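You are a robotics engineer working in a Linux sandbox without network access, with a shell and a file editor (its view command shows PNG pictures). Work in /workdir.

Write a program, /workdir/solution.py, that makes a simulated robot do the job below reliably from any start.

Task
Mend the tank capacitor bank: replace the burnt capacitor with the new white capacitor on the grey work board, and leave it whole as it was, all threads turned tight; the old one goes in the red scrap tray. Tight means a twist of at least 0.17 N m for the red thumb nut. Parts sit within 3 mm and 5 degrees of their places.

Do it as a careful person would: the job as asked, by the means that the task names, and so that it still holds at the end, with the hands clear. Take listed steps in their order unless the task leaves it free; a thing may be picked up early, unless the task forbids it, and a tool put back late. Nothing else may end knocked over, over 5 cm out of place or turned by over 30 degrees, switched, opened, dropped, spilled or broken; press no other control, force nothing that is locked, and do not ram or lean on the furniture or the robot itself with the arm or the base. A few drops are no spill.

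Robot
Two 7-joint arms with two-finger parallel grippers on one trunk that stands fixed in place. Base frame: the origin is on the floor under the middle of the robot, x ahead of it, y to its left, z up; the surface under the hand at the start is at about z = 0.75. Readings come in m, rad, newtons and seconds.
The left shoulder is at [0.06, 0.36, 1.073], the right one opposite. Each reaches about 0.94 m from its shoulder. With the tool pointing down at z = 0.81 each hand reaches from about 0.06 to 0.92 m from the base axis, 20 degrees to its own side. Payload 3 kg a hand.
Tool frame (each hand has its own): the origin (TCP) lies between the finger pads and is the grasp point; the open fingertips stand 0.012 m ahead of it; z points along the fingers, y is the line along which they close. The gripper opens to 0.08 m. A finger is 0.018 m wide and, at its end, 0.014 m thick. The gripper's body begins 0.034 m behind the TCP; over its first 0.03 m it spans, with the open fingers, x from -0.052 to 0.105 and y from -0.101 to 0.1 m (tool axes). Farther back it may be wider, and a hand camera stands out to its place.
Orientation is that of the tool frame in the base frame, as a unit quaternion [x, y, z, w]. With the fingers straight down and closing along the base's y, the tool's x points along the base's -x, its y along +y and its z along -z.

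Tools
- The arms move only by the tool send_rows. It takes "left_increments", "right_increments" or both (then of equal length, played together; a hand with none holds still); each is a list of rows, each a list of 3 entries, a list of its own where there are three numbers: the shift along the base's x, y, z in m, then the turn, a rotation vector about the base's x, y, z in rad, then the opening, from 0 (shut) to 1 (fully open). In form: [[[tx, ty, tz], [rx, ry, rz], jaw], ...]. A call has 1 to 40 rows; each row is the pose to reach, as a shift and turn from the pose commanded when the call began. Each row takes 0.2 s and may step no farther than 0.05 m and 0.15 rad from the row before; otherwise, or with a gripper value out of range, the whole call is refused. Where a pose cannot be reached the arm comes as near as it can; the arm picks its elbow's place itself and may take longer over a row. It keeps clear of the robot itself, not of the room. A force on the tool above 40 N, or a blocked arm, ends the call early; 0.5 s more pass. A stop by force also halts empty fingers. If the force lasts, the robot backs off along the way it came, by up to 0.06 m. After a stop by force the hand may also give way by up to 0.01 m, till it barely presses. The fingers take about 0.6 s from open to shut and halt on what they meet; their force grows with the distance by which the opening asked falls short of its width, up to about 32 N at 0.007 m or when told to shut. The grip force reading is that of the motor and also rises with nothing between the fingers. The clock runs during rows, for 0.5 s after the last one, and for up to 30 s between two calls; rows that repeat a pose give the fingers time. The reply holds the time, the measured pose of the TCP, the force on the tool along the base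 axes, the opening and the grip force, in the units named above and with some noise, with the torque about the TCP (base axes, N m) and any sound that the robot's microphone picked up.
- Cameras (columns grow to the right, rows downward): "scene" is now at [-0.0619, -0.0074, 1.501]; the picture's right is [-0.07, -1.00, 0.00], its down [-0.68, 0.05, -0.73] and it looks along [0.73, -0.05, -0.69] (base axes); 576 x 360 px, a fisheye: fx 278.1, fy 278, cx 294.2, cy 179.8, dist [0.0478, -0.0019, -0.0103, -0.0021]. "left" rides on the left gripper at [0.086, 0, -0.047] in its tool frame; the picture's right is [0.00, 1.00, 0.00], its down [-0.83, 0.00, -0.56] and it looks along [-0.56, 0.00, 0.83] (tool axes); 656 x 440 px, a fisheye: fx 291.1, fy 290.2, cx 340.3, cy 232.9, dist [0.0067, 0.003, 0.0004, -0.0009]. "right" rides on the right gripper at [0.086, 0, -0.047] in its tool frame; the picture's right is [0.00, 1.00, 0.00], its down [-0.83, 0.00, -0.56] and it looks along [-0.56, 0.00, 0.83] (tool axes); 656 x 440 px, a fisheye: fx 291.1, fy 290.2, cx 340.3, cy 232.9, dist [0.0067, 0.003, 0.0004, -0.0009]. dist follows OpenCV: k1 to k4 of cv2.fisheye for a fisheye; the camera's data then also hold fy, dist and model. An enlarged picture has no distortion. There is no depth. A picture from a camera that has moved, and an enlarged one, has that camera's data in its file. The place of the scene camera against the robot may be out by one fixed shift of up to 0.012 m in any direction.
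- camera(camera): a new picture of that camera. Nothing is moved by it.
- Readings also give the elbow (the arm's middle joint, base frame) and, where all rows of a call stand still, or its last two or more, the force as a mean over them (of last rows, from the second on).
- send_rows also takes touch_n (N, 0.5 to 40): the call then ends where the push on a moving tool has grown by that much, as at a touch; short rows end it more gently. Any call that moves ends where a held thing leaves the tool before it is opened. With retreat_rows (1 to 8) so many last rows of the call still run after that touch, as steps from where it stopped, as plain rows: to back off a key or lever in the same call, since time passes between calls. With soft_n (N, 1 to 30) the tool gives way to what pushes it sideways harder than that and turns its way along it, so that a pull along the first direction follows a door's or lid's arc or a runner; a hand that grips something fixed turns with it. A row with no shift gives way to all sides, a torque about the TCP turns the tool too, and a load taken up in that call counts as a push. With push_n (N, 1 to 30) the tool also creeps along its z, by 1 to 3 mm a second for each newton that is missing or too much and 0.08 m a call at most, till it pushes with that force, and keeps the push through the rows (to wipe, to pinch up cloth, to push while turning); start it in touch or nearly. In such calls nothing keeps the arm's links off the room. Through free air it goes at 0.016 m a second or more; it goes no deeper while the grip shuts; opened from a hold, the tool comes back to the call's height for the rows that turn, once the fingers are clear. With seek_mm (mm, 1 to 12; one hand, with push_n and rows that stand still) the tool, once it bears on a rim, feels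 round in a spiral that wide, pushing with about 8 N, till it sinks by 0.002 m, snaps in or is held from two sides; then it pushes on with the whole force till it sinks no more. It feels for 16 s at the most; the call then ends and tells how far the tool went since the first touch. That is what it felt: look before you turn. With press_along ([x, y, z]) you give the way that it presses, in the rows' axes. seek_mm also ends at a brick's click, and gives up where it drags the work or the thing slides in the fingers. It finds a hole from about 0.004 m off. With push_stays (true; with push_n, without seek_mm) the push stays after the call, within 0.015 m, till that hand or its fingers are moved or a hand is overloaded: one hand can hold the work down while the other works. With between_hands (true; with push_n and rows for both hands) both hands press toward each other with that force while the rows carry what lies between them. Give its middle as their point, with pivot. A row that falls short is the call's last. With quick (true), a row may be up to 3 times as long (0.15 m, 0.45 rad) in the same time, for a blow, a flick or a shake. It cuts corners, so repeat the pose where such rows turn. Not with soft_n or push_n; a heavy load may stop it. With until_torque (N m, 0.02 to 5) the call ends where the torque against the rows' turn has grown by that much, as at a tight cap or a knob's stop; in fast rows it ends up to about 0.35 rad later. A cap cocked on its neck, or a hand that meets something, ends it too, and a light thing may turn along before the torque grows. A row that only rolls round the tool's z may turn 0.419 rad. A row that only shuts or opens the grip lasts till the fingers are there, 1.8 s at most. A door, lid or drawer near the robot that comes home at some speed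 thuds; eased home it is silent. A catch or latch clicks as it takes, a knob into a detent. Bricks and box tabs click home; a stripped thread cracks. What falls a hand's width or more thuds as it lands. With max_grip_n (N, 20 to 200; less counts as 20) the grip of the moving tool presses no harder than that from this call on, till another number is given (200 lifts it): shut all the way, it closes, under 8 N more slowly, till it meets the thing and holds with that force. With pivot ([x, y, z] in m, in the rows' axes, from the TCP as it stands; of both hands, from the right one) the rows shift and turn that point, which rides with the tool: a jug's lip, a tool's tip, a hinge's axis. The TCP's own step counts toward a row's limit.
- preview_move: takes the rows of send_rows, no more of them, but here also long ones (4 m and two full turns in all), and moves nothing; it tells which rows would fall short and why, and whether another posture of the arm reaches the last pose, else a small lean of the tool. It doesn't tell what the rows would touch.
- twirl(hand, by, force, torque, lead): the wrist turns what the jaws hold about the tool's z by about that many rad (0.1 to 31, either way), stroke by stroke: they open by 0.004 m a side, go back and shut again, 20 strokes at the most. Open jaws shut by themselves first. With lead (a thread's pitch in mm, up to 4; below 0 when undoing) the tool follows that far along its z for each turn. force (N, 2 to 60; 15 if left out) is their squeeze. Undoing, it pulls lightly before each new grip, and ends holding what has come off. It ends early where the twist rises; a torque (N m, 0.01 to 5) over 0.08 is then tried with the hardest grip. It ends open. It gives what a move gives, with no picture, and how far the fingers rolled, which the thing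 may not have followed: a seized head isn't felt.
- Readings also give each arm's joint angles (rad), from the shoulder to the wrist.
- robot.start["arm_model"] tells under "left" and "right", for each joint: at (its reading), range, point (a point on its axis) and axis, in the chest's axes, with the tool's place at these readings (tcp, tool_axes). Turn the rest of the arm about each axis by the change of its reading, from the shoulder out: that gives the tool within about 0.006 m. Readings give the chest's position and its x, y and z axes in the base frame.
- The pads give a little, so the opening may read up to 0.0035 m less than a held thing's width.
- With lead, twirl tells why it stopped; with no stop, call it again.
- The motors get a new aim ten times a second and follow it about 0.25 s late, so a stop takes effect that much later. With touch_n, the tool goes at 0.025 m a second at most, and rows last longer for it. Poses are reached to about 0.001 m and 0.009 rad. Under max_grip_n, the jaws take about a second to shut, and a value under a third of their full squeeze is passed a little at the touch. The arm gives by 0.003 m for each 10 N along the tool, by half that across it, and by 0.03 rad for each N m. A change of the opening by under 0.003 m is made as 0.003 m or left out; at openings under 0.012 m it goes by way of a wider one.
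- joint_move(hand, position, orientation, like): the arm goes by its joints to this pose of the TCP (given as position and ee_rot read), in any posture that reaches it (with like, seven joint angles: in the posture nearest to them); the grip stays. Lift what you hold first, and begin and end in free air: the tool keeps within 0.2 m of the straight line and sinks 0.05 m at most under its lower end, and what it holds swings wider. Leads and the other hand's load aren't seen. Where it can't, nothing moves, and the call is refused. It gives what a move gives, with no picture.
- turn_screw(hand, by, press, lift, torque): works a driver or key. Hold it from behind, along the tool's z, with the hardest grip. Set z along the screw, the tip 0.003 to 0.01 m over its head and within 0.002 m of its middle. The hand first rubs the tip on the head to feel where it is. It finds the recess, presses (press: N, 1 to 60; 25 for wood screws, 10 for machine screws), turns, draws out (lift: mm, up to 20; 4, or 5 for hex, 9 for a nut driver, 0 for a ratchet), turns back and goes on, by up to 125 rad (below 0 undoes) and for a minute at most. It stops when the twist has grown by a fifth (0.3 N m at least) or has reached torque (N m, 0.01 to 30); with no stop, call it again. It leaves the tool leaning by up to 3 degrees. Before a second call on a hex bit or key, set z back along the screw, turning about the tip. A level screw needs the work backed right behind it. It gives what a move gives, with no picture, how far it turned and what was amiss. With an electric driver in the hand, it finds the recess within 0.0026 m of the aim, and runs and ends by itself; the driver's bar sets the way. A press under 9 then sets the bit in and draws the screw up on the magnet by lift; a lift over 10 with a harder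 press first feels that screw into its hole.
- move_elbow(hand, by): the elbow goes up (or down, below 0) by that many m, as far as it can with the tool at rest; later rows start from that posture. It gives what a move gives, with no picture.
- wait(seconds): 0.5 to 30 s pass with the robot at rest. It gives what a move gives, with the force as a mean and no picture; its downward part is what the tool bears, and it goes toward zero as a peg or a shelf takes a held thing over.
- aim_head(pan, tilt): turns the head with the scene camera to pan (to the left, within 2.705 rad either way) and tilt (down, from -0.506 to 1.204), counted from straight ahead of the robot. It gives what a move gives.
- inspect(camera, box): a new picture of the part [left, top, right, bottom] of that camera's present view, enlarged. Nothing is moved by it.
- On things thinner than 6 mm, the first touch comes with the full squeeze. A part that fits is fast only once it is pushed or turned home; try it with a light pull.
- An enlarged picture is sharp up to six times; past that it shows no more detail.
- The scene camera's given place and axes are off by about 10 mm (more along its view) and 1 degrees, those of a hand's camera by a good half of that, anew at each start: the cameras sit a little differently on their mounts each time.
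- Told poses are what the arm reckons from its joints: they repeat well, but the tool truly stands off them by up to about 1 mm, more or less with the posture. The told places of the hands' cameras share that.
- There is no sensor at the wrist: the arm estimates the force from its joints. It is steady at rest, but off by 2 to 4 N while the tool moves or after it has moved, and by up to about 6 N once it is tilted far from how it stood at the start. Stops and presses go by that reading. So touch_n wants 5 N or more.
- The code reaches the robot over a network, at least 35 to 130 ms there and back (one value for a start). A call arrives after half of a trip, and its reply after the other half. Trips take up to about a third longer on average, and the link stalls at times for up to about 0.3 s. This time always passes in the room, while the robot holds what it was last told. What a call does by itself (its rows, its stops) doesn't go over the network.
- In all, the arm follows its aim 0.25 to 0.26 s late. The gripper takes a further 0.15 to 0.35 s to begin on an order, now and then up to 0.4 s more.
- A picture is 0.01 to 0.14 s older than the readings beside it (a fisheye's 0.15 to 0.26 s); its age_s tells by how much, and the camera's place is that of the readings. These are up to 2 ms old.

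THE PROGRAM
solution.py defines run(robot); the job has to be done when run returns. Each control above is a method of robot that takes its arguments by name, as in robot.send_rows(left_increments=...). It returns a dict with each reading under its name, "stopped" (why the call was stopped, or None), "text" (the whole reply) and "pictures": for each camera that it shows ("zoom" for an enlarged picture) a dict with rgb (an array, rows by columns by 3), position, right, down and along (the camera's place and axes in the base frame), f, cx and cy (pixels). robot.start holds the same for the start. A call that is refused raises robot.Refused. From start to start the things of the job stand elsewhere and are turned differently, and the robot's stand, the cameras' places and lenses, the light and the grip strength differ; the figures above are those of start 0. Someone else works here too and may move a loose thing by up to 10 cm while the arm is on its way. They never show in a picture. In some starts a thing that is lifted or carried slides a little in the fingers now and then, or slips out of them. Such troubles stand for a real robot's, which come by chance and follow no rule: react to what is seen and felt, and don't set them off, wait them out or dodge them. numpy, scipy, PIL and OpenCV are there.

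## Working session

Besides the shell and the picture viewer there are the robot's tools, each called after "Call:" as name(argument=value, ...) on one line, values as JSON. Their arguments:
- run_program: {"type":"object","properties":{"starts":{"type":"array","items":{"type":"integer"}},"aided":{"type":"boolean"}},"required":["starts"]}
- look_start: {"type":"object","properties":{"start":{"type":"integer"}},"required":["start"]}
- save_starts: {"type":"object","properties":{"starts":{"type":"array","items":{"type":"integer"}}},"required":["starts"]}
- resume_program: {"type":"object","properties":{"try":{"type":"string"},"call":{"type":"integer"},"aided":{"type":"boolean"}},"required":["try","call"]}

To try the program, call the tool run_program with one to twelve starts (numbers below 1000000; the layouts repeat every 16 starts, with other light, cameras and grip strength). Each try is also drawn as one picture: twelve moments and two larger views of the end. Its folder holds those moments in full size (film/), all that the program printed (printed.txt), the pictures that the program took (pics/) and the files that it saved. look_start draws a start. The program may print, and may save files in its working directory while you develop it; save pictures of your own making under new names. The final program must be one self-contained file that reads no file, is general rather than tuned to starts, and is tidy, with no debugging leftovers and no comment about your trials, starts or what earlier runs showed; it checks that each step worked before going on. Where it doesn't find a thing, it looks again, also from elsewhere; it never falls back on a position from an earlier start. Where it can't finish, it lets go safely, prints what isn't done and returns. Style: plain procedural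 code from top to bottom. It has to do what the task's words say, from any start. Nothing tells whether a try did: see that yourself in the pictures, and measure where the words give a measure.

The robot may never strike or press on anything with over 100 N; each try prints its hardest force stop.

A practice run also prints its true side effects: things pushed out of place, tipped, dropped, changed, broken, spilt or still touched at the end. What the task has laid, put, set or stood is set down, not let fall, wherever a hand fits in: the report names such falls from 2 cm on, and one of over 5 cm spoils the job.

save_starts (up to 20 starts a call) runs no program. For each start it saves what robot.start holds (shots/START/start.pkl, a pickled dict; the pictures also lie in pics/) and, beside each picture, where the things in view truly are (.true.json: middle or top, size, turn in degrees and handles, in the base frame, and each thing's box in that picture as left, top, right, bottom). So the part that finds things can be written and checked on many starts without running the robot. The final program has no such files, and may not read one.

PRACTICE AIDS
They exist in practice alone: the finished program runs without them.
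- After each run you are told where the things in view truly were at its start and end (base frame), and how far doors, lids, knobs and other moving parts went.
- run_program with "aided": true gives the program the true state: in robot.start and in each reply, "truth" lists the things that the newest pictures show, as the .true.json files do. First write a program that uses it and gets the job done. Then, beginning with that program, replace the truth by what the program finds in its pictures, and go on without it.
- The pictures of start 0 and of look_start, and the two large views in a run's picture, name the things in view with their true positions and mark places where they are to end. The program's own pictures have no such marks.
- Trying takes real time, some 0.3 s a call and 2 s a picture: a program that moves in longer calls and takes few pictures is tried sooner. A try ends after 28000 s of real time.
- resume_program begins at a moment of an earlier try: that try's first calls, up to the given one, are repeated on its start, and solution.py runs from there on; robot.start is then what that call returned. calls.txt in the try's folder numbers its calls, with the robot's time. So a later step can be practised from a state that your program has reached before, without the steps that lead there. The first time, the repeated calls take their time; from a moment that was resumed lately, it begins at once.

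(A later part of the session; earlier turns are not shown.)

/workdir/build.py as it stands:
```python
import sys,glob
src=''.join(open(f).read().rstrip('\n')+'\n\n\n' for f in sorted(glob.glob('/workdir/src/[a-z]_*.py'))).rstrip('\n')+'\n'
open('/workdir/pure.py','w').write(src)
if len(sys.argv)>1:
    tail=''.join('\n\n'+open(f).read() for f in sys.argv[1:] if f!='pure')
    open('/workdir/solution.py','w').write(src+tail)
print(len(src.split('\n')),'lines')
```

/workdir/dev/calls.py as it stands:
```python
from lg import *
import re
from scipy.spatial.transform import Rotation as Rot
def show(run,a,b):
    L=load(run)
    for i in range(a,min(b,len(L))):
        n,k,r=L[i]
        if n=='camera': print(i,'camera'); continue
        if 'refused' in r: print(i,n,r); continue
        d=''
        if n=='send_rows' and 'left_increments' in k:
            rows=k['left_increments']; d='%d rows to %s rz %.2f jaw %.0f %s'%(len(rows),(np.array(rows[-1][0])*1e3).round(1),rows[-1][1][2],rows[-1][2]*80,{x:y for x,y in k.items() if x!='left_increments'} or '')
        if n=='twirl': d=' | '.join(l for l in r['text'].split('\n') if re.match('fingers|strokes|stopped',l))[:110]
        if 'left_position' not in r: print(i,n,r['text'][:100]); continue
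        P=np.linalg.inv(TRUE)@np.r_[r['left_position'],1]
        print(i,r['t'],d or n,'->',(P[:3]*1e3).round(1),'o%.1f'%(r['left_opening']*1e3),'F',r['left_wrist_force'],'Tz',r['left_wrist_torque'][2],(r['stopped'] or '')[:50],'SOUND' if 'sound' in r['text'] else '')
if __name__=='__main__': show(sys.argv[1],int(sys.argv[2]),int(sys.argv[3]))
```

```bash
cd /workdir; python3 build.py pure; awk 'length>110' pure.py; wc -l pure.py; diff -r /tmp/src_045 src; ls runs | tail -20
```

```text
1654 lines
    for (grasp, width), spot in product(haul_grasps(thing, heights), free_spots(thing, "aside", heights)[:20]):
1653 pure.py
diff -r /tmp/src_045/a_model.py src/a_model.py
27d26
< PLATE_OPENING = 0.042      # how far they open to go round the guard's plate
diff -r /tmp/src_045/d_plan.py src/d_plan.py
169a170,187
> def haul_grasps(thing, heights):
>     """Tool poses that take a toppled part crosswise to its usual grip, the fingertips on the ground;
>     each comes with the part's width between the fingers."""
>     kind, frame = thing["shape"], thing["pose"]
>     level = pose(frame[:3, 3], UP * yaw_of(frame))
>     across = carry(inv(level) @ frame, kind["bulk"])[:, 1]
>     edge = 0.0165 if kind is GUARD else 0.3 * kind["width"]   # the fingertips must get below this
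>     stations = (0, 0.02, -0.02, 0.04, -0.04) if kind["form"] == "strip" else (0,)
>     for tilt, x, turn in product((0, 0.15, -0.15, 0.3, -0.3, 0.45, -0.45), stations, (0, np.pi)):
>         grasp = hand_pose(carry(level, (x, (across.min() + across.max()) / 2, 0)), yaw_of(frame) + turn, tilt)
>         points = carry(grasp, hand_points(np.ptp(across) + FINGER_ROOM))
>         rise = 0.0005 - clearance(points, heights)
>         grasp = nudged(grasp, UP * rise)
>         if points[:, 2].min() + rise < carry(frame, [(x, -edge, 0), (x, edge, 0)])[:, 2].min() - 0.0008:
>             if reachable(grasp):
>                 yield grasp, np.ptp(across)
> 
> 
171,174c189,190
<     """Tool poses that take a face-down guard by the edges of its plate and lay it on open ground,
<     its handle toward the robot; None if there are none."""
<     if not is_face_down(thing):
<         return None
---
>     """Tool poses that take a toppled part as it lies and lay it on open ground, its top toward the
>     robot, and its width between the fingers; None if there are none."""
175a192,193
>     if lean_of(frame) < STEEP:
>         return None
177,185c195,200
<     laid = nudged(laid, -laid[:3, 3] * (1, 1, 0) - UP * carry(laid, GUARD["bulk"])[:, 2].min())
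<     for x, turn in product((0, 0.02, -0.02, 0.04, -0.04), (0, np.pi)):
<         grasp = hand_pose(carry(frame, (x, 0, 0.004)), yaw_of(frame) + turn)
<         grasp = nudged(grasp, UP * (0.0005 - clearance(carry(grasp, hand_points(PLATE_OPENING)), heights)))
<         if grasp[2, 3] - FINGERTIP < carry(frame, [(x, -0.017, 0), (x, 0.017, 0)])[:, 2].min() - 0.0005:
<             for spot in free_spots(thing, "aside", heights)[:10] if reachable(grasp) else ():
<                 release = nudged(laid, spot) @ inv(frame) @ grasp
<                 if hand_fits(release, GUARD["width"], heights, -0.003):
<                     return grasp, release
---
>     bulk = carry(laid, thing["shape"]["bulk"])
>     laid = nudged(laid, -np.r_[bulk[:, :2].mean(0), bulk[:, 2].min()])
>     for (grasp, width), spot in product(haul_grasps(thing, heights), free_spots(thing, "aside", heights)[:20]):
>         release = nudged(laid, spot) @ inv(frame) @ grasp
>         if hand_fits(release, width, heights, -0.003) and arm_agrees(grasp) and arm_agrees(release):
>             return grasp, release, width
diff -r /tmp/src_045/f_handle.py src/f_handle.py
73c73
<     set_fingers(thing["shape"]["width"] + FINGER_ROOM)
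---
>     set_fingers(max(thing["shape"]["width"], thing.pop("span", 0)) + FINGER_ROOM)
142,144c142,144
< def haul(guard, grasp, release):
<     """Pinches the guard's plate with the fingertips on the ground, and lays it down elsewhere."""
<     world["opening"] = PLATE_OPENING
---
> def haul(thing, grasp, release, width):
>     """Pinches a toppled part with the fingertips on the ground, and lays it down elsewhere."""
>     world["opening"] = width + FINGER_ROOM
149c149
<     if world["reading"]["left_opening"] < GUARD["top"] - 0.004:
---
>     if world["reading"]["left_opening"] < width / 2:
151,152c151,152
<     guard["grip"] = inv(tool()) @ guard["pose"]
<     lift(guard)
---
>     thing["grip"] = inv(tool()) @ thing["pose"]
>     lift(thing)
155c155
<     let_go(guard)
---
>     let_go(thing)
038_start65
039_start65
040_start65
041_start65
042_start65
043_start65
044_start65
045_start65
046_start0
046_start10
046_start12
046_start13
046_start15
046_start2
046_start3
046_start5
046_start6
046_start7
046_start8
046_start9
```

```bash
cd /workdir/dev; cat resume.py; python3 calls.py 046_start0 160 175
```

```text
"""resume.py RUN CALL 'code': solution.py that restores the model as it was at that picture, then runs the code (by = things by name)"""
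from vw import *
import base64,subprocess,textwrap
run,c,code=sys.argv[1],int(sys.argv[2]),sys.argv[3]
st=[e[2] for e in snapped(run) if e[0]=='pic' and e[1]==c][0]; st=dict(st,reading=None)
open('/tmp/resume_tail.py','w').write('''import pickle as _p, base64 as _b
def mend(to_do):
    st=_p.loads(_b.b64decode(%r)); st['reading']=world['reading']; world.update(st)
    for t in world['things']: t['shape']=globals()[t['shape']]; t.setdefault('toppled',False); t.setdefault('doubtful',False); t.setdefault('known',None)
    by={t['name']:t for t in world['things']}; world.update(held=by.get(st['held']),base=by['bank'],board=by['work board'],tray=by['scrap tray'])
%s
'''%(base64.b64encode(pickle.dumps(st)).decode(),textwrap.indent(code,'    ')))
subprocess.run('cd /workdir; python3 build.py dev/tracer.py /tmp/resume_tail.py dev/rec.py',shell=True)
160 342.2 1 rows to [0. 0. 0.] rz 0.00 jaw 0  -> [-23.9  71.3  42.5] o24.7 F [-0.5, 0.5, -0.6] Tz 0.23  
161 343.2 2 rows to [0. 0. 5.] rz -0.00 jaw 0 {'touch_n': 15} -> [-23.5  71.3  47.2] o24.7 F [-0.7, 0.8, -2.8] Tz 0.13  
162 344.8 2 rows to [ 0.   0.  37.7] rz -0.00 jaw 34  -> [-23.5  70.9  85.1] o33.8 F [-1.1, 0.7, -2.8] Tz 0.17  
163 345.9 1 rows to [0. 0. 0.] rz 0.00 jaw 0  -> [-23.5  70.9  85.1] o0.0 F [-1.1, 0.6, -2.8] Tz 0.18  
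164 347.1 1 rows to [0. 0. 0.] rz 0.00 jaw 38  -> [-23.5  70.9  85.1] o38.0 F [-1.1, 0.7, -2.8] Tz 0.17  
165 348.3 3 rows to [ 0.  0. 30.] rz 0.00 jaw 38  -> [-23.7  71.6 115.5] o38.0 F [-0.3, -0.5, -1.0] Tz 0.07  
166 350.4 wait -> [-23.7  71.6 115.2] o38.0 F [-0.2, -0.5, -1.1] Tz 0.05  
167 351.8 4 rows to [ 0.7 -0.5 48.5] rz 0.01 jaw 38  -> [-23.2  70.3 163.1] o38.0 F [-2.0, -0.7, -3.0] Tz 0.06  
168 camera
169 355.8 4 rows to [ 48.6  30.1 -39.1] rz -0.00 jaw 38  -> [ 32.   57.8 123.8] o38.0 F [-0.8, 0.8, -1.2] Tz 0.06  
170 camera
171 359.8 15 rows to [ 0.8 -0.1  0.2] rz -1.57 jaw 38  -> [ 32.7  56.9 124.3] o38.0 F [-1.3, 0.3, -2.5] Tz 0.0  
172 camera
173 375.9 1 rows to [0. 0. 0.] rz 0.00 jaw 38  -> [ 32.7  56.9 124.4] o38.0 F [-1.3, 0.2, -2.3] Tz 0.0  
174 377.1 3 rows to [ 0.  0. 30.] rz 0.00 jaw 38  -> [ 32.7  57.  154.5] o38.0 F [-1.1, 0.2, -2.6] Tz 0.15  
```

```bash
cd /workdir; cat src/d_plan.py src/f_handle.py
```

```text
# ---------------------------------------------------------------- planning

def hand_fits(frame, width, heights, margin=MARGIN):
    """Whether the hand can be here, both open and shut on a part of this width."""
    return (clearance(carry(frame, hand_points(width + FINGER_ROOM)), heights) > margin
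            and clearance(carry(frame, hand_points(width)), heights) > margin
            and reachable(frame))


def arm_agrees(frame):
    """Asks the robot about a pose that leans so far that a joint's limit may forbid it."""
    if lean_of(frame) > np.pi - 0.2:
        return True
    start = tool()
    rows = [row(p[:3, 3] - start[:3, 3], turn_between(start, p)) for p in path(start, frame, 0.1, 0.5)]
    return "fall short" not in world["robot"].preview_move(left_increments=rows)["text"]


def is_face_down(thing):
    return thing["shape"] is GUARD and thing["pose"][2, 2] < 0


def stands_on_handle(thing):
    return is_face_down(thing) and lean_of(thing["pose"]) > np.pi - 0.25


def grasps(thing):
    """Tool poses that would hold the thing, each with a cost that is low for a plain, deep grip."""
    if stands_on_handle(thing):
        return []
    kind, frame = thing["shape"], thing["pose"]
    basis, headings = np.eye(4), working_heading() + TURNS_OF_THE_WRIST
    if kind["form"] == "strip":
        basis = pose(turn=UP * yaw_of(frame)) @ pose(turn=(0, -np.arcsin(frame[2, 0]), 0))
        headings = (-np.pi / 2, np.pi / 2)
    elif abs(frame[2, 2]) < 0.99:
        headings = np.arctan2(frame[1, 2], frame[0, 2]) + np.array([0, np.pi])
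    depths, rises = (0.009,), (0.005, 0.0075, 0.0102, 0.0128)
    if is_face_down(thing):
        # The plate overhangs the handle, so that only the handle's far corners can be reached.
        depths, rises = (-0.002, -0.005), (0.0128, 0.0145)
    elif lean_of(frame) > STEEP:
        depths, rises = (0.009, 0.003, -0.002, kind["top"] / 2, kind["top"] - 0.009), rises[:2]
    options = []
    for heading, tilt in product(headings, np.arange(-11, 8) * 0.075):
        turned = basis @ hand_pose((0, 0, 0), heading, tilt)
        cost = slant_of(inv(turned) @ frame) + 0.15 * abs(wrap(yaw_of(turned) + np.pi - working_heading()))
        for depth, rise in product(depths, rises):
            grasp = turned.copy()
            grasp[:3, 3] = carry(frame, (0, 0, kind["top"] - depth)) + UP * rise
            options.append((cost + 15 * rise + 10 * abs(depth - 0.009), grasp))
    return options


def way_in(thing, grasp, heights):
    """The pose to which the open hand can come straight down, to go on along its fingers to the
    grasp; None if the thing itself, or anything on this height map, is in the way."""
    points = hand_points(thing["shape"]["width"] + FINGER_ROOM)
    if depth_in(carry(grasp, points), thing) < -MARGIN:
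        for entry in (grasp, grasp @ pose(UP * -0.025)):
            if clearance(carry(entry, points), heights) > MARGIN:
                return entry
    return None


def resting_turns(thing, target):
    """Ways in which the thing may be turned when it is let go: upright, or else leaning ever more.

    A leaning part falls toward upright when let go, if it leans less than it takes to topple it.
    """
    holder, slant = inv(thing["grip"]), slant_of(thing["grip"])
    closing = holder[:3, 1] * np.copysign(1, holder[:3, 1] @ np.cross(UP, holder[:3, 2]))
    if is_seat(target):
        leans = [0] if slant < STEEP else []
    else:
        leans = (0, np.pi / 2) if target == "tray" else np.arange(0, slant + 0.01, 0.05)
    for lean in leans:
        turned = pose(turn=closing * lean)
        if thing["shape"]["form"] == "strip":
            owner = world["base"] if is_seat(target) else world["board"]
            spins = [yaw_of(owner["pose"]) - yaw_of(turned)]
        else:
            present = yaw_of(turned @ holder) + np.pi
            spins = working_heading() - present + TURNS_OF_THE_WRIST
        yield [nudged(turned, turn=UP * spin) for spin in spins]


def free_spots(thing, target, heights):
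    """Points at which the thing could rest at the target, the handiest first."""
    kind = thing["shape"]
    if is_seat(target):
        return [seat_pose(target)[:3, 3]]
    if target == "tray":
        steps = sorted(product((0, 0.018, -0.018), repeat=2), key=norm)
        return [carry(world["tray"]["pose"], (x, y, 0.004)) for x, y in steps]
    length, width = np.ptp(kind["bulk"][:, :2], axis=0) + 0.011
    side = np.sign(carry(inv(world["board"]["pose"]), thing["pose"][:3, 3])[0])
    near, spots = np.multiply(kind["parking"], (side, 1)), []
    if thing["toppled"] or target == "aside":
        near, length, width = OPEN_GROUND, length + 0.025, width + 0.025
    footprint = np.array([(x, y, 0) for x in np.linspace(-length / 2, length / 2, int(length / 0.005) + 2)
                          for y in np.linspace(-width / 2, width / 2, int(width / 0.005) + 2)])
    grid = product(np.arange(-20, 14) * 0.016, (0.157, 0.138, 0.12, 0.08, 0.04, 0.0, -0.04, -0.08))
    for x, y in sorted(grid, key=lambda xy: norm(np.subtract(xy, near) * (1, 2))):
        points = carry(world["board"]["pose"], footprint + (x, y, 0))
        floors = floor_under(points, heights)
        if np.ptp(floors) < 0.001 and floors[0] < points[0, 2] + 0.001:
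            spots.append(np.r_[points[:, :2].mean(0), floors[0]])
    return spots[:60]


def plan_release(thing, target):
    """A tool pose at which the thing, held as it is, rests at the target; None if there is none."""
    heights = relief(others(thing))
    spots = free_spots(thing, target, heights)
    for room, margin in [*product(ROOMS, [MARGIN]), (0, -MARGIN)]:
        release = release_at(thing, target, spots, widened(heights, room), margin)
        if release is not None:
            return release
    return None


def release_at(thing, target, spots, heights, margin):
    """The first tool pose that rests the held thing on one of the spots with room for the hand, or None."""
    kind, to_tool = thing["shape"], inv(thing["grip"])
    for turns in resting_turns(thing, target):
        body = carry(turns[0], kind["bulk"])[:, 2].min()
        tips = carry(turns[0] @ to_tool, hand_points(kind["width"]))[:, 2].min()
        if thing["toppled"] and tips > body - 0.002:
            body = min(body, tips - 1.5 * MARGIN)   # to be turned far enough, it may have to fall a little
        if tips < body + margin:
            continue
        for spot, turned in product(spots, turns):
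            middle = carry(turned, (0, 0, kind["top"] / 2))
            release = nudged(turned, spot - np.r_[middle[:2], body]) @ to_tool
            if hand_fits(release, kind["width"], heights, margin) and arm_agrees(release):
                return release
    return None


def plan_grasp(thing, target):
    """A tool pose at which the thing can be gripped and from which it can reach the target."""
    kind, bare, with_it = thing["shape"], relief(others(thing)), relief(others(thing) + [thing])
    spots, maps, tried = free_spots(thing, target, bare), {room: widened(bare, room) for room in ROOMS}, set()
    for (_, grasp), room in sorted(product(grasps(thing), ROOMS), key=lambda way: way[0][0] + ROOMS[way[1]]):
        grip = inv(grasp) @ thing["pose"]
        holding = (room, *np.round(grip[:3, 2:], 3).ravel())
        if holding in tried or not hand_fits(grasp, kind["width"], maps[room]):
            continue
        if way_in(thing, grasp, with_it) is None:
            continue
        if release_at(dict(thing, grip=grip), target, spots, maps[room], MARGIN) is None:
            tried.add(holding)
        elif arm_agrees(grasp):
            return grasp
    return None


def blocker_of(thing):
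    """A loose part but for which the thing could be gripped, and that can be moved; None if there is none."""
    for other in neighbours(thing):
        kept, other["pose"] = other["pose"], None
        blocks = plan_grasp(thing, "parked") is not None
        other["pose"] = kept
        if blocks and plan_grasp(other, "aside") is not None:
            return other
    return None


def haul_grasps(thing, heights):
    """Tool poses that take a toppled part crosswise to its usual grip, the fingertips on the ground;
    each comes with the part's width between the fingers."""
    kind, frame = thing["shape"], thing["pose"]
    level = pose(frame[:3, 3], UP * yaw_of(frame))
    across = carry(inv(level) @ frame, kind["bulk"])[:, 1]
    edge = 0.0165 if kind is GUARD else 0.3 * kind["width"]   # the fingertips must get below this
    stations = (0, 0.02, -0.02, 0.04, -0.04) if kind["form"] == "strip" else (0,)
    for tilt, x, turn in product((0, 0.15, -0.15, 0.3, -0.3, 0.45, -0.45), stations, (0, np.pi)):
        grasp = hand_pose(carry(level, (x, (across.min() + across.max()) / 2, 0)), yaw_of(frame) + turn, tilt)
        points = carry(grasp, hand_points(np.ptp(across) + FINGER_ROOM))
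        rise = 0.0005 - clearance(points, heights)
        grasp = nudged(grasp, UP * rise)
        if points[:, 2].min() + rise < carry(frame, [(x, -edge, 0), (x, edge, 0)])[:, 2].min() - 0.0008:
            if reachable(grasp):
                yield grasp, np.ptp(across)


def plan_haul(thing):
    """Tool poses that take a toppled part as it lies and lay it on open ground, its top toward the
    robot, and its width between the fingers; None if there are none."""
    frame, heights = thing["pose"], relief(others(thing))
    if lean_of(frame) < STEEP:
        return None
    laid = nudged(frame, turn=UP * (working_heading() - np.arctan2(-frame[1, 2], -frame[0, 2])))
    bulk = carry(laid, thing["shape"]["bulk"])
    laid = nudged(laid, -np.r_[bulk[:, :2].mean(0), bulk[:, 2].min()])
    for (grasp, width), spot in product(haul_grasps(thing, heights), free_spots(thing, "aside", heights)[:20]):
        release = nudged(laid, spot) @ inv(frame) @ grasp
        if hand_fits(release, width, heights, -0.003) and arm_agrees(grasp) and arm_agrees(release):
            return grasp, release, width
    return None


def drag_point(thing, shift):
    """Where to press on a thing to draw it along: on top of its middle, or lower if that would rock it."""
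    frame, bulk = thing["pose"], thing["shape"]["bulk"]
    if is_face_down(thing) and shift @ frame[:3, 2] > 0:
        return carry(frame, (0, np.copysign(0.008, -frame[2, 1]), 0))
    middle = carry(frame, bulk[np.abs(bulk[:, 0]) < 0.015])
    return middle[middle[:, 2] > middle[:, 2].max() - 0.001].mean(0)


def plan_drag(thing):
    """A tool pose with the shut fingertips on the thing, and a shift that would draw it to where it
    can be gripped; None if there is none."""
    heights, bulk = relief(others(thing)), carry(thing["pose"], thing["shape"]["bulk"])
    for length, turn in product((0.03, 0.018, 0.05, 0.08), (0, 1, -1, 2, -2)):
        shift = carry(pose(turn=UP * (working_heading() + turn * np.pi / 4)), (-length, 0, 0))
        gaps = [clearance(bulk + share * shift, heights) for share in (0.25, 0.5, 0.75, 1)]
        drawn = dict(thing, pose=nudged(thing["pose"], shift - UP * gaps[-1]))
        if min(gaps) < -0.003 or (plan_haul(drawn) is None and plan_grasp(drawn, "parked") is None):
            continue
        point = drag_point(thing, shift)
        for tilt, spin in product(sorted(np.arange(-10, 9) * 0.075, key=abs), TURNS_OF_THE_WRIST):
            touch = hand_pose((0, 0, 0), working_heading() + spin, tilt)
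            touch = nudged(touch, point - carry(touch, (0.009 * np.sign(tilt), 0, FINGERTIP)))
            fits = all(hand_fits(nudged(touch, share * shift), 0, heights) for share in (0, 0.5, 1))
            if fits and depth_in(bulk, dict(pose=touch, shape=fingers(0))) < MARGIN and arm_agrees(touch):
                return touch, shift
    return None


def plan_tip(guard):
    """A tool pose with the shut fingertips on an edge of the guard as it stands on its handle, and a
    shift that would tip it over, by choice to where it can be gripped; None if there is none."""
    if not stands_on_handle(guard):
        return None
    frame, heights, plans = guard["pose"], relief(others(guard)), []
    for side, heading in product((1, -1), (-np.pi / 2, np.pi / 2)):
        hinge, edge = frame @ pose((0, side * 0.006, GUARD["top"])), np.array([0, side * 0.0125, 0])
        falling, fallen = (hinge @ pose(turn=(side * angle, 0, 0)) @ inv(hinge) @ frame
                           for angle in (0.7, np.pi - GUARD["topples"][0]))
        touch = hand_pose(carry(frame, edge + (0, side * 0.009, -FINGERTIP)), yaw_of(frame) + heading)
        shift = carry(falling, edge) - carry(frame, edge)
        if hand_fits(touch, 0, heights) and hand_fits(nudged(touch, shift), 0, heights):
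            plans.append((plan_grasp(dict(guard, pose=fallen), "parked") is None, touch, shift))
    return min(plans, key=lambda plan: plan[0])[1:] if plans else None


def plan_turn(nut, end):
    """The tool pose round a nut on its stud, with the wrist this far (-1 to 1) along its range."""
    spot = nudged(nut["pose"], UP * (NUT["top"] + 0.003))
    return drawn_in([hand_pose(spot[:3, 3], middle_heading(spot) + end * WRIST_SWEEP / 2)])[0]


# ---------------------------------------------------------------- handling

def aim(plan, thing, target, gap):
    """Hovers over the planned pose until a fresh look no longer changes the plan."""
    goal = plan(thing, target)
    for _ in range(4):
        if goal is None:
            break
        travel(above(goal, gap, world["table"] + 0.08 * (not world["held"])))
        world["picture"] = observe()
        previous, goal = goal, plan(thing, target)
        if goal is not None and distance(goal, previous) < 0.004 and norm(turn_between(goal, previous)) < 0.1:
            break
    return goal


def sink(height, overshoot=0.0):
    """Lowers the tool to a touch, or this far past the height; tells how far above that it ends."""
    if feel_along(height - overshoot) and tool()[2, 3] > height + 0.003:
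        feel_along(height - overshoot, force=9)
    return tool()[2, 3] - height


def rise_clear():
    travel(above(tool(), 0.03))


def surround(thing, grasp):
    """Lowers the open fingers round the thing."""
    if not is_sure_of(thing):
        raise Astray("it is not where it was")
    travel(above(grasp, 0.03))
    if sink(grasp[2, 3]) > 0.003:
        raise Astray("the fingers met something on their way to it")


def check_grip(thing):
    if abs(world["reading"]["left_opening"] - thing["shape"]["width"] + 0.001) > 0.003:
        raise Astray("the fingers did not close on it")


def lift(thing):
    """Takes up the gripped thing and draws it clear of all that it sits on."""
    thing.update(place="held", doubtful=False, span=world["reading"]["left_opening"])
    world["held"] = thing
    clear = above(tool(), 0.005)[2, 3]
    if feel_along(clear, force=15) and feel_along(clear, force=20):
        raise Astray("it is stuck")


def pick(thing, target):
    """Grips the thing in a way that suits the target and lifts it; false if there is no room for that."""
    world["opening"] = thing["shape"]["width"] + FINGER_ROOM
    grasp = aim(plan_grasp, thing, target, 0.05)
    entry = None if grasp is None else way_in(thing, grasp, relief(others()))
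    if entry is None:
        return False
    surround(thing, entry)
    if entry is not grasp and not follow(path(tool(), grasp, 0.005), touch_n=8):
        raise Astray("the fingers met something on their way to it")
    set_fingers(0)
    check_grip(thing)
    # The pads centre the thing and square it up; in the other directions it stays where it was.
    missed = inv(tool()) @ grasp
    thing["grip"] = (pose(missed[:3, 3] * (1, 0, 1), turn_between(pose(), missed) * (0, 1, 0))
                     @ inv(grasp) @ thing["pose"])
    lift(thing)
    return True


def let_go(thing):
    world["held"] = None
    set_fingers(max(thing["shape"]["width"], thing.pop("span", 0)) + FINGER_ROOM)
    rise_clear()


def line_up(thing, goal):
    """Repeats the approach until the arm's scatter leaves no point of the load far to one side."""
    for _ in range(6):
        travel(goal)
        if sideways(thing["shape"], thing["pose"], goal @ thing["grip"]) < 0.0005:
            return


def put(thing, target):
    """Sets the held thing down at the target; false, and still holding it, if it does not go there."""
    for offset in SEAT_OFFSETS if is_seat(target) else [(0, 0)] * 3:
        release = aim(plan_release, thing, target, LONGEST_SLIDE)
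        if release is None:
            return False
        if target == "tray" and not is_sure_of(world["tray"]):
            find(world["tray"])
            continue
        if is_seat(target):
            release = release @ pose((*offset, 0))
            line_up(thing, above(release, 0.004))
        else:
            travel(above(release, LONGEST_SLIDE))
        gap = sink(release[2, 3], OVERSHOOT)
        if 0.001 - OVERSHOOT < gap < (0.003 if is_seat(target) else LONGEST_SLIDE):
            thing["pose"] = nudged(thing["pose"], -UP * gap)
            let_go(thing)
            check_placed(thing, target)
            return True
        feel_along(above(release, 0.005)[2, 3], force=20)
    return False


def check_placed(thing, target):
    """Makes sure by a picture of where the thing has come to rest."""
    if is_seat(target):
        thing["place"], thing["pose"] = target, seat_pose(target)
        height = height_on_stud(thing, observe())
        stayed = height is not None and abs(height - target[1]) < 0.003
    else:
        upright = lean_of(thing["pose"]) < 0.06
        thing["pose"] = nudged(thing["pose"], turn=np.cross(thing["pose"][:3, 2], UP))
        thing["place"], thing["known"] = "loose", thing["pose"]
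        observe()
        stayed = upright and thing["seen"] and not thing["toppled"]
    if not stayed:
        find(thing)


def is_at(thing, target):
    if target == "tray":
        middle = carry(inv(world["tray"]["pose"]) @ thing["pose"], UP * thing["shape"]["top"] / 2)
        return np.abs(middle).max() < 0.036
    return thing["place"] == target if is_seat(target) else not thing["toppled"]


def drag(thing, touch, shift):
    """Presses the shut fingertips on a thing that cannot be gripped as it lies, and draws them along."""
    world["opening"] = 0.0
    travel(above(touch, 0.02))
    if abs(sink(touch[2, 3], OVERSHOOT)) < 0.005:
        pressed = nudged(tool(), UP * -0.0015)
        follow([pressed] + path(pressed, nudged(pressed, shift), 0.005), touch_n=20)
    rise_clear()


def haul(thing, grasp, release, width):
    """Pinches a toppled part with the fingertips on the ground, and lays it down elsewhere."""
    world["opening"] = width + FINGER_ROOM
    travel(above(grasp, 0.03))
    if abs(sink(grasp[2, 3], OVERSHOOT)) > 0.004:
        raise Astray("the fingers met something on their way to it")
    set_fingers(0)
    if world["reading"]["left_opening"] < width / 2:
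        raise Astray("the fingers did not close on it")
    thing["grip"] = inv(tool()) @ thing["pose"]
    lift(thing)
    travel(above(release, 0.01))
    sink(release[2, 3], OVERSHOOT)
    let_go(thing)


def make_room(thing):
    """Moves a part aside that keeps the fingers from the thing, or else gets the thing to lie better."""
    blocker = blocker_of(thing)
    if blocker:
        transfer(blocker, "aside")
    elif not is_seat(thing["place"]):
        for plan, move in ((plan_tip, drag), (plan_haul, haul), (plan_drag, drag)):
            poses = plan(thing)
            if poses is not None:
                move(thing, *poses)
                return


def take(thing, target):
    """Takes the thing up, and tells where it can go: the target, or else a free spot on the way."""
    if thing["shape"] is NUT and is_seat(thing["place"]):
        unscrew(thing)
        return target
    for step in (target, "parked"):
        if pick(thing, step):
            return step
    if is_sure_of(thing):
        make_room(thing)
    raise Astray("there was no room for the fingers round it")


def transfer(thing, target):
    """Moves a part to a seat on the bank, to the "tray", or to a free spot ("parked", or well "aside")."""
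    for _ in range(10):
        try:
            step = take(thing, target)
            if put(thing, step):
                if step == target and is_at(thing, target):
                    return
            elif put(thing, "parked"):
                find(thing)
            else:
                raise Unfinished(f"there is no place to put the {thing['name']} down")
        except Astray as trouble:
            recover(thing, trouble)
    raise Unfinished(f"the {thing['name']} does not go where it belongs")


def recover(thing, trouble):
    """Lets go, and finds out where the thing is now, and any part near it that it may have knocked."""
    print(f"Looking for the {thing['name']} again: {trouble}.")
    let_go(thing)
    world["robot"].wait(seconds=1.5)
    if not is_seat(thing["place"]) or height_on_stud(thing, observe()) is None:
        find(thing)
    for other in neighbours(thing):
        if other["doubtful"]:
            examine(other, other["pose"])


# ---------------------------------------------------------------- the nuts

def stroke(nut, angle):
    """Grips the nut and turns it with the wrist: above 0 undoes it, below 0 presses it on."""
    roll(0, -NUT_PRESS * (angle < 0), angle)
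    check_grip(nut)
    x, height = nut["place"]
    nut["place"] = (x, float(np.clip(height + angle * LEAD_PER_RAD, NUT_SEAT, NUT_START)))
    nut["pose"] = seat_pose(nut["place"])


def swing_back(nut, end):
    """Opens the fingers and turns them to where the next stroke begins, level with the nut."""
    goal = plan_turn(nut, end)
    roll(NUT["width"] + FINGER_ROOM, goal[2, 3] - tool()[2, 3], hand_angles(goal)[0] - hand_angles(tool())[0])


def unscrew(nut):
    """Turns the nut until it follows a light pull, and lifts it off."""
    world["opening"] = NUT["width"] + FINGER_ROOM
    surround(nut, aim(plan_turn, nut, -1, 0.04))
    for _ in range(24):
        stroke(nut, np.clip((NUT_START - nut["place"][1]) / LEAD_PER_RAD + 0.3, SHORT_STROKE, WRIST_SWEEP))
        if nut["place"][1] > NUT_START - 0.0003:
            nut["grip"], start = inv(tool()) @ nudged(nut["pose"], centring(nut)), tool()
            send([row(UP * 0.004)] * 3)
            if tool()[2, 3] - start[2, 3] > 0.0025:
                lift(nut)
                return
            send([row(UP * -0.004)])
        swing_back(nut, -1)
    rise_clear()
    raise Unfinished(f"the {nut['name']} does not come off")


def centring(nut):
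    return (tool() - nut["pose"])[:3, 3] * (1, 1, 0)


def run_down(nut):
    """Turns the nut down its stud until it is about to bear on the guard."""
    for _ in range(4):
        world["opening"] = NUT["width"] + FINGER_ROOM
        grasp = aim(plan_turn, nut, 1, 0.04)
        height = height_on_stud(nut, world["picture"])
        if height is not None:
            nut["place"] = (nut["place"][0], float(np.clip(height, NUT_SEAT, NUT_START)))
            nut["pose"] = seat_pose(nut["place"])
        strokes = int((nut["place"][1] - NUT_SEAT - 0.0005) / (WRIST_SWEEP * LEAD_PER_RAD))
        if strokes <= 0:
            return
        surround(nut, at_height(grasp, plan_turn(nut, 1)[2, 3]))
        for _ in range(strokes):
            stroke(nut, -WRIST_SWEEP)
            swing_back(nut, 1)
        rise_clear()
    raise Unfinished(f"the {nut['name']} does not run down its thread")


def twist_home():
    """Twists the nut up to the torque and gives how far the fingers rolled; inf if the torque never came."""
    reply = world["reading"] = world["robot"].twirl(
        hand="left", by=4.5, force=60, torque=NUT_TORQUE, lead=THREAD_PITCH * 1000)
    rolled = re.search(r"fingers rolled: (\S+)", reply["text"])
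    return abs(float(rolled[1])) if rolled and "stopped:" in reply["text"] else np.inf


def tighten(nut):
    """Turns the nut until it no longer gives under the twist asked for."""
    world["opening"] = NUT["width"] + FINGER_ROOM
    surround(nut, aim(plan_turn, nut, 0.3, 0.04))
    rolled = np.inf
    for _ in range(8):
        stroke(nut, -SHORT_STROKE)
        swing_back(nut, 0.3)
        before, rolled = rolled, twist_home()
        # On a tight nut the fingers roll hardly at all, or a little each time where the pads slip.
        if rolled < 0.15 or max(before, rolled) < 0.55:
            rise_clear()
            return
        swing_back(nut, 0.3)
    rise_clear()
    raise Unfinished(f"the {nut['name']} does not get tight")


def persist(step, nut):
    """Repeats a step on a nut for as long as it goes astray."""
    for _ in range(4):
        try:
            step(nut)
            return
        except Astray as trouble:
            recover(nut, trouble)
            if not is_seat(nut["place"]):
                transfer(nut, nut["seat"])
    raise Unfinished(f"the {nut['name']} cannot be turned")
```

```bash
cd /workdir; cat src/g_run.py; cat dev/t114.py; cat dev/dropper.py
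```

```text
# ---------------------------------------------------------------- the job

def bank_in(pictures):
    """A rough pose of the bank, from the long yellow patch of its guard; None if there is none."""
    for picture in pictures:
        for middle, length, yaw in patches(picture, dict(name="", shape=GUARD), GUARD_SEAT + 0.007):
            if 0.14 < length < 0.26:
                rough = pose(np.r_[middle[:2], world["table"] + BOARD_THICKNESS], UP * yaw)
                return rough if rough[:2, 1] @ middle[:2] < 0 else nudged(rough, turn=UP * np.pi)
    return None


def overview():
    """Finds the bank from afar, then from above, and gives the picture from above."""
    pictures = [prepared(picture) for picture in world["robot"].start["pictures"].values()]
    for y in (0.3, 0.05, -0.15, 0.15):
        world["board"]["pose"] = bank_in(pictures)
        if world["board"]["pose"] is not None:
            go_over(carry(world["board"]["pose"], (-0.06, 0.03, 0)), 0.25)
            picture = take_picture()
            rough = world["board"]["pose"] = bank_in([picture])
            if rough is not None:
                set_bank(rough)
                return picture
        travel(hand_pose((0.6, y, 1.1), 0))
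        pictures = [take_picture()]
    raise Unfinished("the bank cannot be found")


def balance_colours(picture):
    """Scales the colours so that the work board comes out a middle grey."""
    front_strip = list(product(np.linspace(-0.25, 0.25, 40), (0.06, 0.07, 0.08), [0]))
    points = carry(world["board"]["pose"], front_strip)
    points = points[unhidden(picture, points, others())]
    world["gain"] = world["gain"] * 0.55 / np.median(sample(picture, picture["image"], points[None])[0], 0)


def survey_bank(guard, nuts):
    """Measures the bank, and how the camera sits on the hand, from several sides."""
    picture = overview()
    balance_colours(picture)
    pictures = [prepared(picture, picture["hand"])]
    for x, aside in ((0, -np.pi / 2), (0.07, 0), (-0.084, np.pi / 2), (-0.084, 0), (None, None)):
        found, share = fit([world["base"], guard, *nuts], pictures, (0.02, 0.02, 0, 0, 0, 0.1),
                           reach=0.016, camera_play=CAMERA_PLAY)
        set_bank(found)
        if x is not None:
            go_over(carry(found, (x, 0, 0)), 0.15, aside)
            pictures.append(take_picture())
    if (share or 0) < SURE:
        raise Unfinished("the bank does not look as expected")
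    return pictures


def gauge_height(nut):
    """Touches the top of a nut, and moves the whole model to the height that this shows."""
    world["opening"] = NUT["width"] / 2
    top = nut["pose"][2, 3] + NUT["top"] + FINGERTIP
    travel(hand_pose(np.r_[nut["pose"][:2, 3], top + 0.03], working_heading()))
    error = sink(top, 0.03)
    rise_clear()
    if abs(error) > 0.025:
        raise Unfinished("the bank does not stand where it seemed to")
    world["table"] += error
    world["mount"][2] -= error
    for thing in others():
        thing["pose"] = nudged(thing["pose"], UP * error)


def darkest(capacitors, pictures):
    """The capacitor whose side looks darkest."""
    levels = []
    for capacitor in capacitors:
        angles, heights = np.meshgrid(np.linspace(0.6, 2.5, 12), np.linspace(0.012, 0.036, 8))
        side = np.c_[0.013 * np.cos(angles.ravel()), 0.013 * np.sin(angles.ravel()), heights.ravel()]
        points = carry(capacitor["pose"], side)
        levels.append(np.median(np.concatenate([
            sample(picture, picture["image"], points[None])[0, unhidden(picture, points, others())].min(1)
            for picture in pictures])))
    if not min(levels) < 0.6 * sorted(levels)[1]:
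        raise Unfinished("no capacitor looks burnt")
    return capacitors[np.argmin(levels)]


def spot(thing, pictures):
    """Finds a loose thing in the pictures at hand, or else by looking round."""
    found, share = max((search(thing, [picture]) for picture in pictures), key=lambda result: result[1])
    if share > SURE:
        thing["pose"] = found
    else:
        find(thing)


def mend(to_do):
    """Does the job, and strikes each step off the list when it is done."""
    world["board"] = add_thing("work board", BOARD, "fixed")
    world["base"] = add_thing("bank", BASE, "fixed")
    capacitors = [add_thing(f"capacitor {k + 1}", CAPACITOR, (x, CAPACITOR_SEAT)) for k, x in enumerate(CUPS)]
    bar = add_thing("bus bar", BAR, (0, BAR_SEAT))
    sleeves = [add_thing(f"sleeve {k + 1}", SLEEVE, (x, SLEEVE_SEAT)) for k, x in enumerate(STUDS)]
    guard = add_thing("guard", GUARD, (0, GUARD_SEAT))
    nuts = [add_thing(f"nut {k + 1}", NUT, (x, NUT_SEAT)) for k, x in enumerate(STUDS)]
    world["tray"] = add_thing("scrap tray", TRAY)
    new = add_thing("new capacitor", CAPACITOR)

    rest_right_arm()
    pictures = survey_bank(guard, nuts)
    gauge_height(nuts[0])
    for picture in pictures:
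        correct_camera(picture)
    board, share = fit([world["board"]], pictures[::2], (0.03, 0.03, 0, 0, 0, 0.1), reach=0.04)
    if not is_seen(share):
        raise Unfinished("the work board cannot be found")
    world["board"]["pose"] = board
    burnt = darkest(capacitors, pictures)
    burnt.update(name="burnt capacitor", shape=BURNT)
    spot(world["tray"], pictures)
    spot(new, pictures)
    new["seat"] = burnt["seat"]
    for nut in nuts:
        nut["seat"] = (nut["seat"][0], NUT_START)

    stack = [*nuts, guard, *sleeves, bar]
    for part in stack:
        transfer(part, "parked")
    to_do.pop(0)
    transfer(burnt, "tray")
    burnt["place"] = "scrapped"
    to_do.pop(0)
    transfer(new, new["seat"])
    to_do.pop(0)
    for part in reversed(stack):
        transfer(part, part["seat"])
    to_do.pop(0)
    # Both nuts are run down before either is tightened, lest the first one lever the stack.
    for nut in nuts:
        persist(run_down, nut)
    for nut in nuts + nuts[:1]:
        persist(tighten, nut)
    to_do.pop(0)


def withdraw():
    """Sets down whatever is still held, and takes the hand clear of the work."""
    held = world["held"]
    try:
        if held and not put(held, "parked"):
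            sink(world["table"])
    except (Unfinished, Astray) as trouble:
        print(f"The {held['name']} may not be where it was meant to rest: {trouble}.")
    world["held"] = None
    set_fingers(min(world["reading"]["left_opening"] + FINGER_ROOM, FULL_OPENING))
    feel_along(max(tool()[2, 3], world["table"] + 0.15), force=20)
    follow(drawn_in(path(tool(), at_height(tool(), max(tool()[2, 3], world["table"] + 0.25)), 0.035)))


def run(robot):
    world.clear()
    world.update(robot=robot, reading=robot.start, things=[], held=None, opening=0.04,
                 table=TABLE_HEIGHT, mount=np.zeros(6), gain=np.full(3, 1 / 255))
    to_do = ["taking the bank apart", "putting the burnt capacitor in the tray",
             "fitting the new capacitor", "putting the bank together", "tightening the nuts"]
    try:
        mend(to_do)
        print("The bank is mended.")
    except (Unfinished, Astray, robot.Refused) as trouble:
        print(f"Stopped: {trouble}. Not done: {', '.join(to_do)}.")
    withdraw()
from vw import *
import time
S=module(sys.argv[5] if len(sys.argv)>5 else '/workdir/pure.py'); rng=np.random.default_rng(1); S.arm_agrees=lambda f:True
by,pic,x=at(S,sys.argv[1],int(sys.argv[2])); g=by[sys.argv[3]]; g['place']='loose'; g['toppled']=True; K=g['shape']
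B=S.world['board']['pose']; H=S.relief(S.others(g)); bulk=K['bulk']; cnt={}
n=0
while n<int(sys.argv[4]):
    x,y,yaw=rng.uniform(-0.13,0.13),rng.uniform(0.02,0.14),rng.uniform(-np.pi,np.pi)
    f=B@S.pose((x,y,0))@S.pose(turn=(0,0,yaw))@S.pose(turn=(np.pi/2,0,0))@S.pose((0,0,-K['top']/2))
    P=S.carry(f,bulk); fl=S.floor_under(P,H)
    if np.ptp(fl)>0.001 or fl[0]>B[2,3]+0.015: continue
    n+=1; f=S.nudged(f,-S.UP*S.clearance(P,H)); g['pose']=f
    t=time.time(); r='grasp' if S.plan_grasp(g,'parked') is not None else 'blocker' if S.blocker_of(g) else 'haul' if S.plan_haul(g) is not None else 'NONE' if S.plan_drag(g) is None else 'drag'
    cnt[r]=cnt.get(r,0)+1
    if r in('NONE','drag'): print('%.3f %.3f axis %.0f'%(x,y,(np.degrees(yaw)-90)%180),r,'%.0fs'%(time.time()-t),flush=True)
print(cnt)
_rng=np.random.default_rng(); _lift=lift; _send=send; _due={}
def lift(thing):
    _lift(thing)
    _due.clear()
    if not thing['toppled'] and _rng.random()<dict(nut=.2,sleeve=.08,burnt=.12,new=.15,guard=.22,bus=.12)[thing['name'].split()[0]]: _due.update(rows=int(_rng.integers(1,11)))
_done={}
def send(rows,**options):
    if _due and world['held'] and not options:
        k=_due['rows']
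        if k>len(rows): _due['rows']-=len(rows)
        else:
            _due.clear(); h=world['held']; o=(h['shape']['width']+0.008)/FULL_OPENING
            k=max(k-1,0); rows=[[r[0],r[1],r[2] if i<k else o] for i,r in enumerate(rows[:k+2])]
            world['reading']=world['robot'].send_rows(left_increments=rows)
            print('DROP',h['name'],'t',world['reading']['t'])
            return _send([row(UP*0.0)])
    return _send(rows,**options)
```

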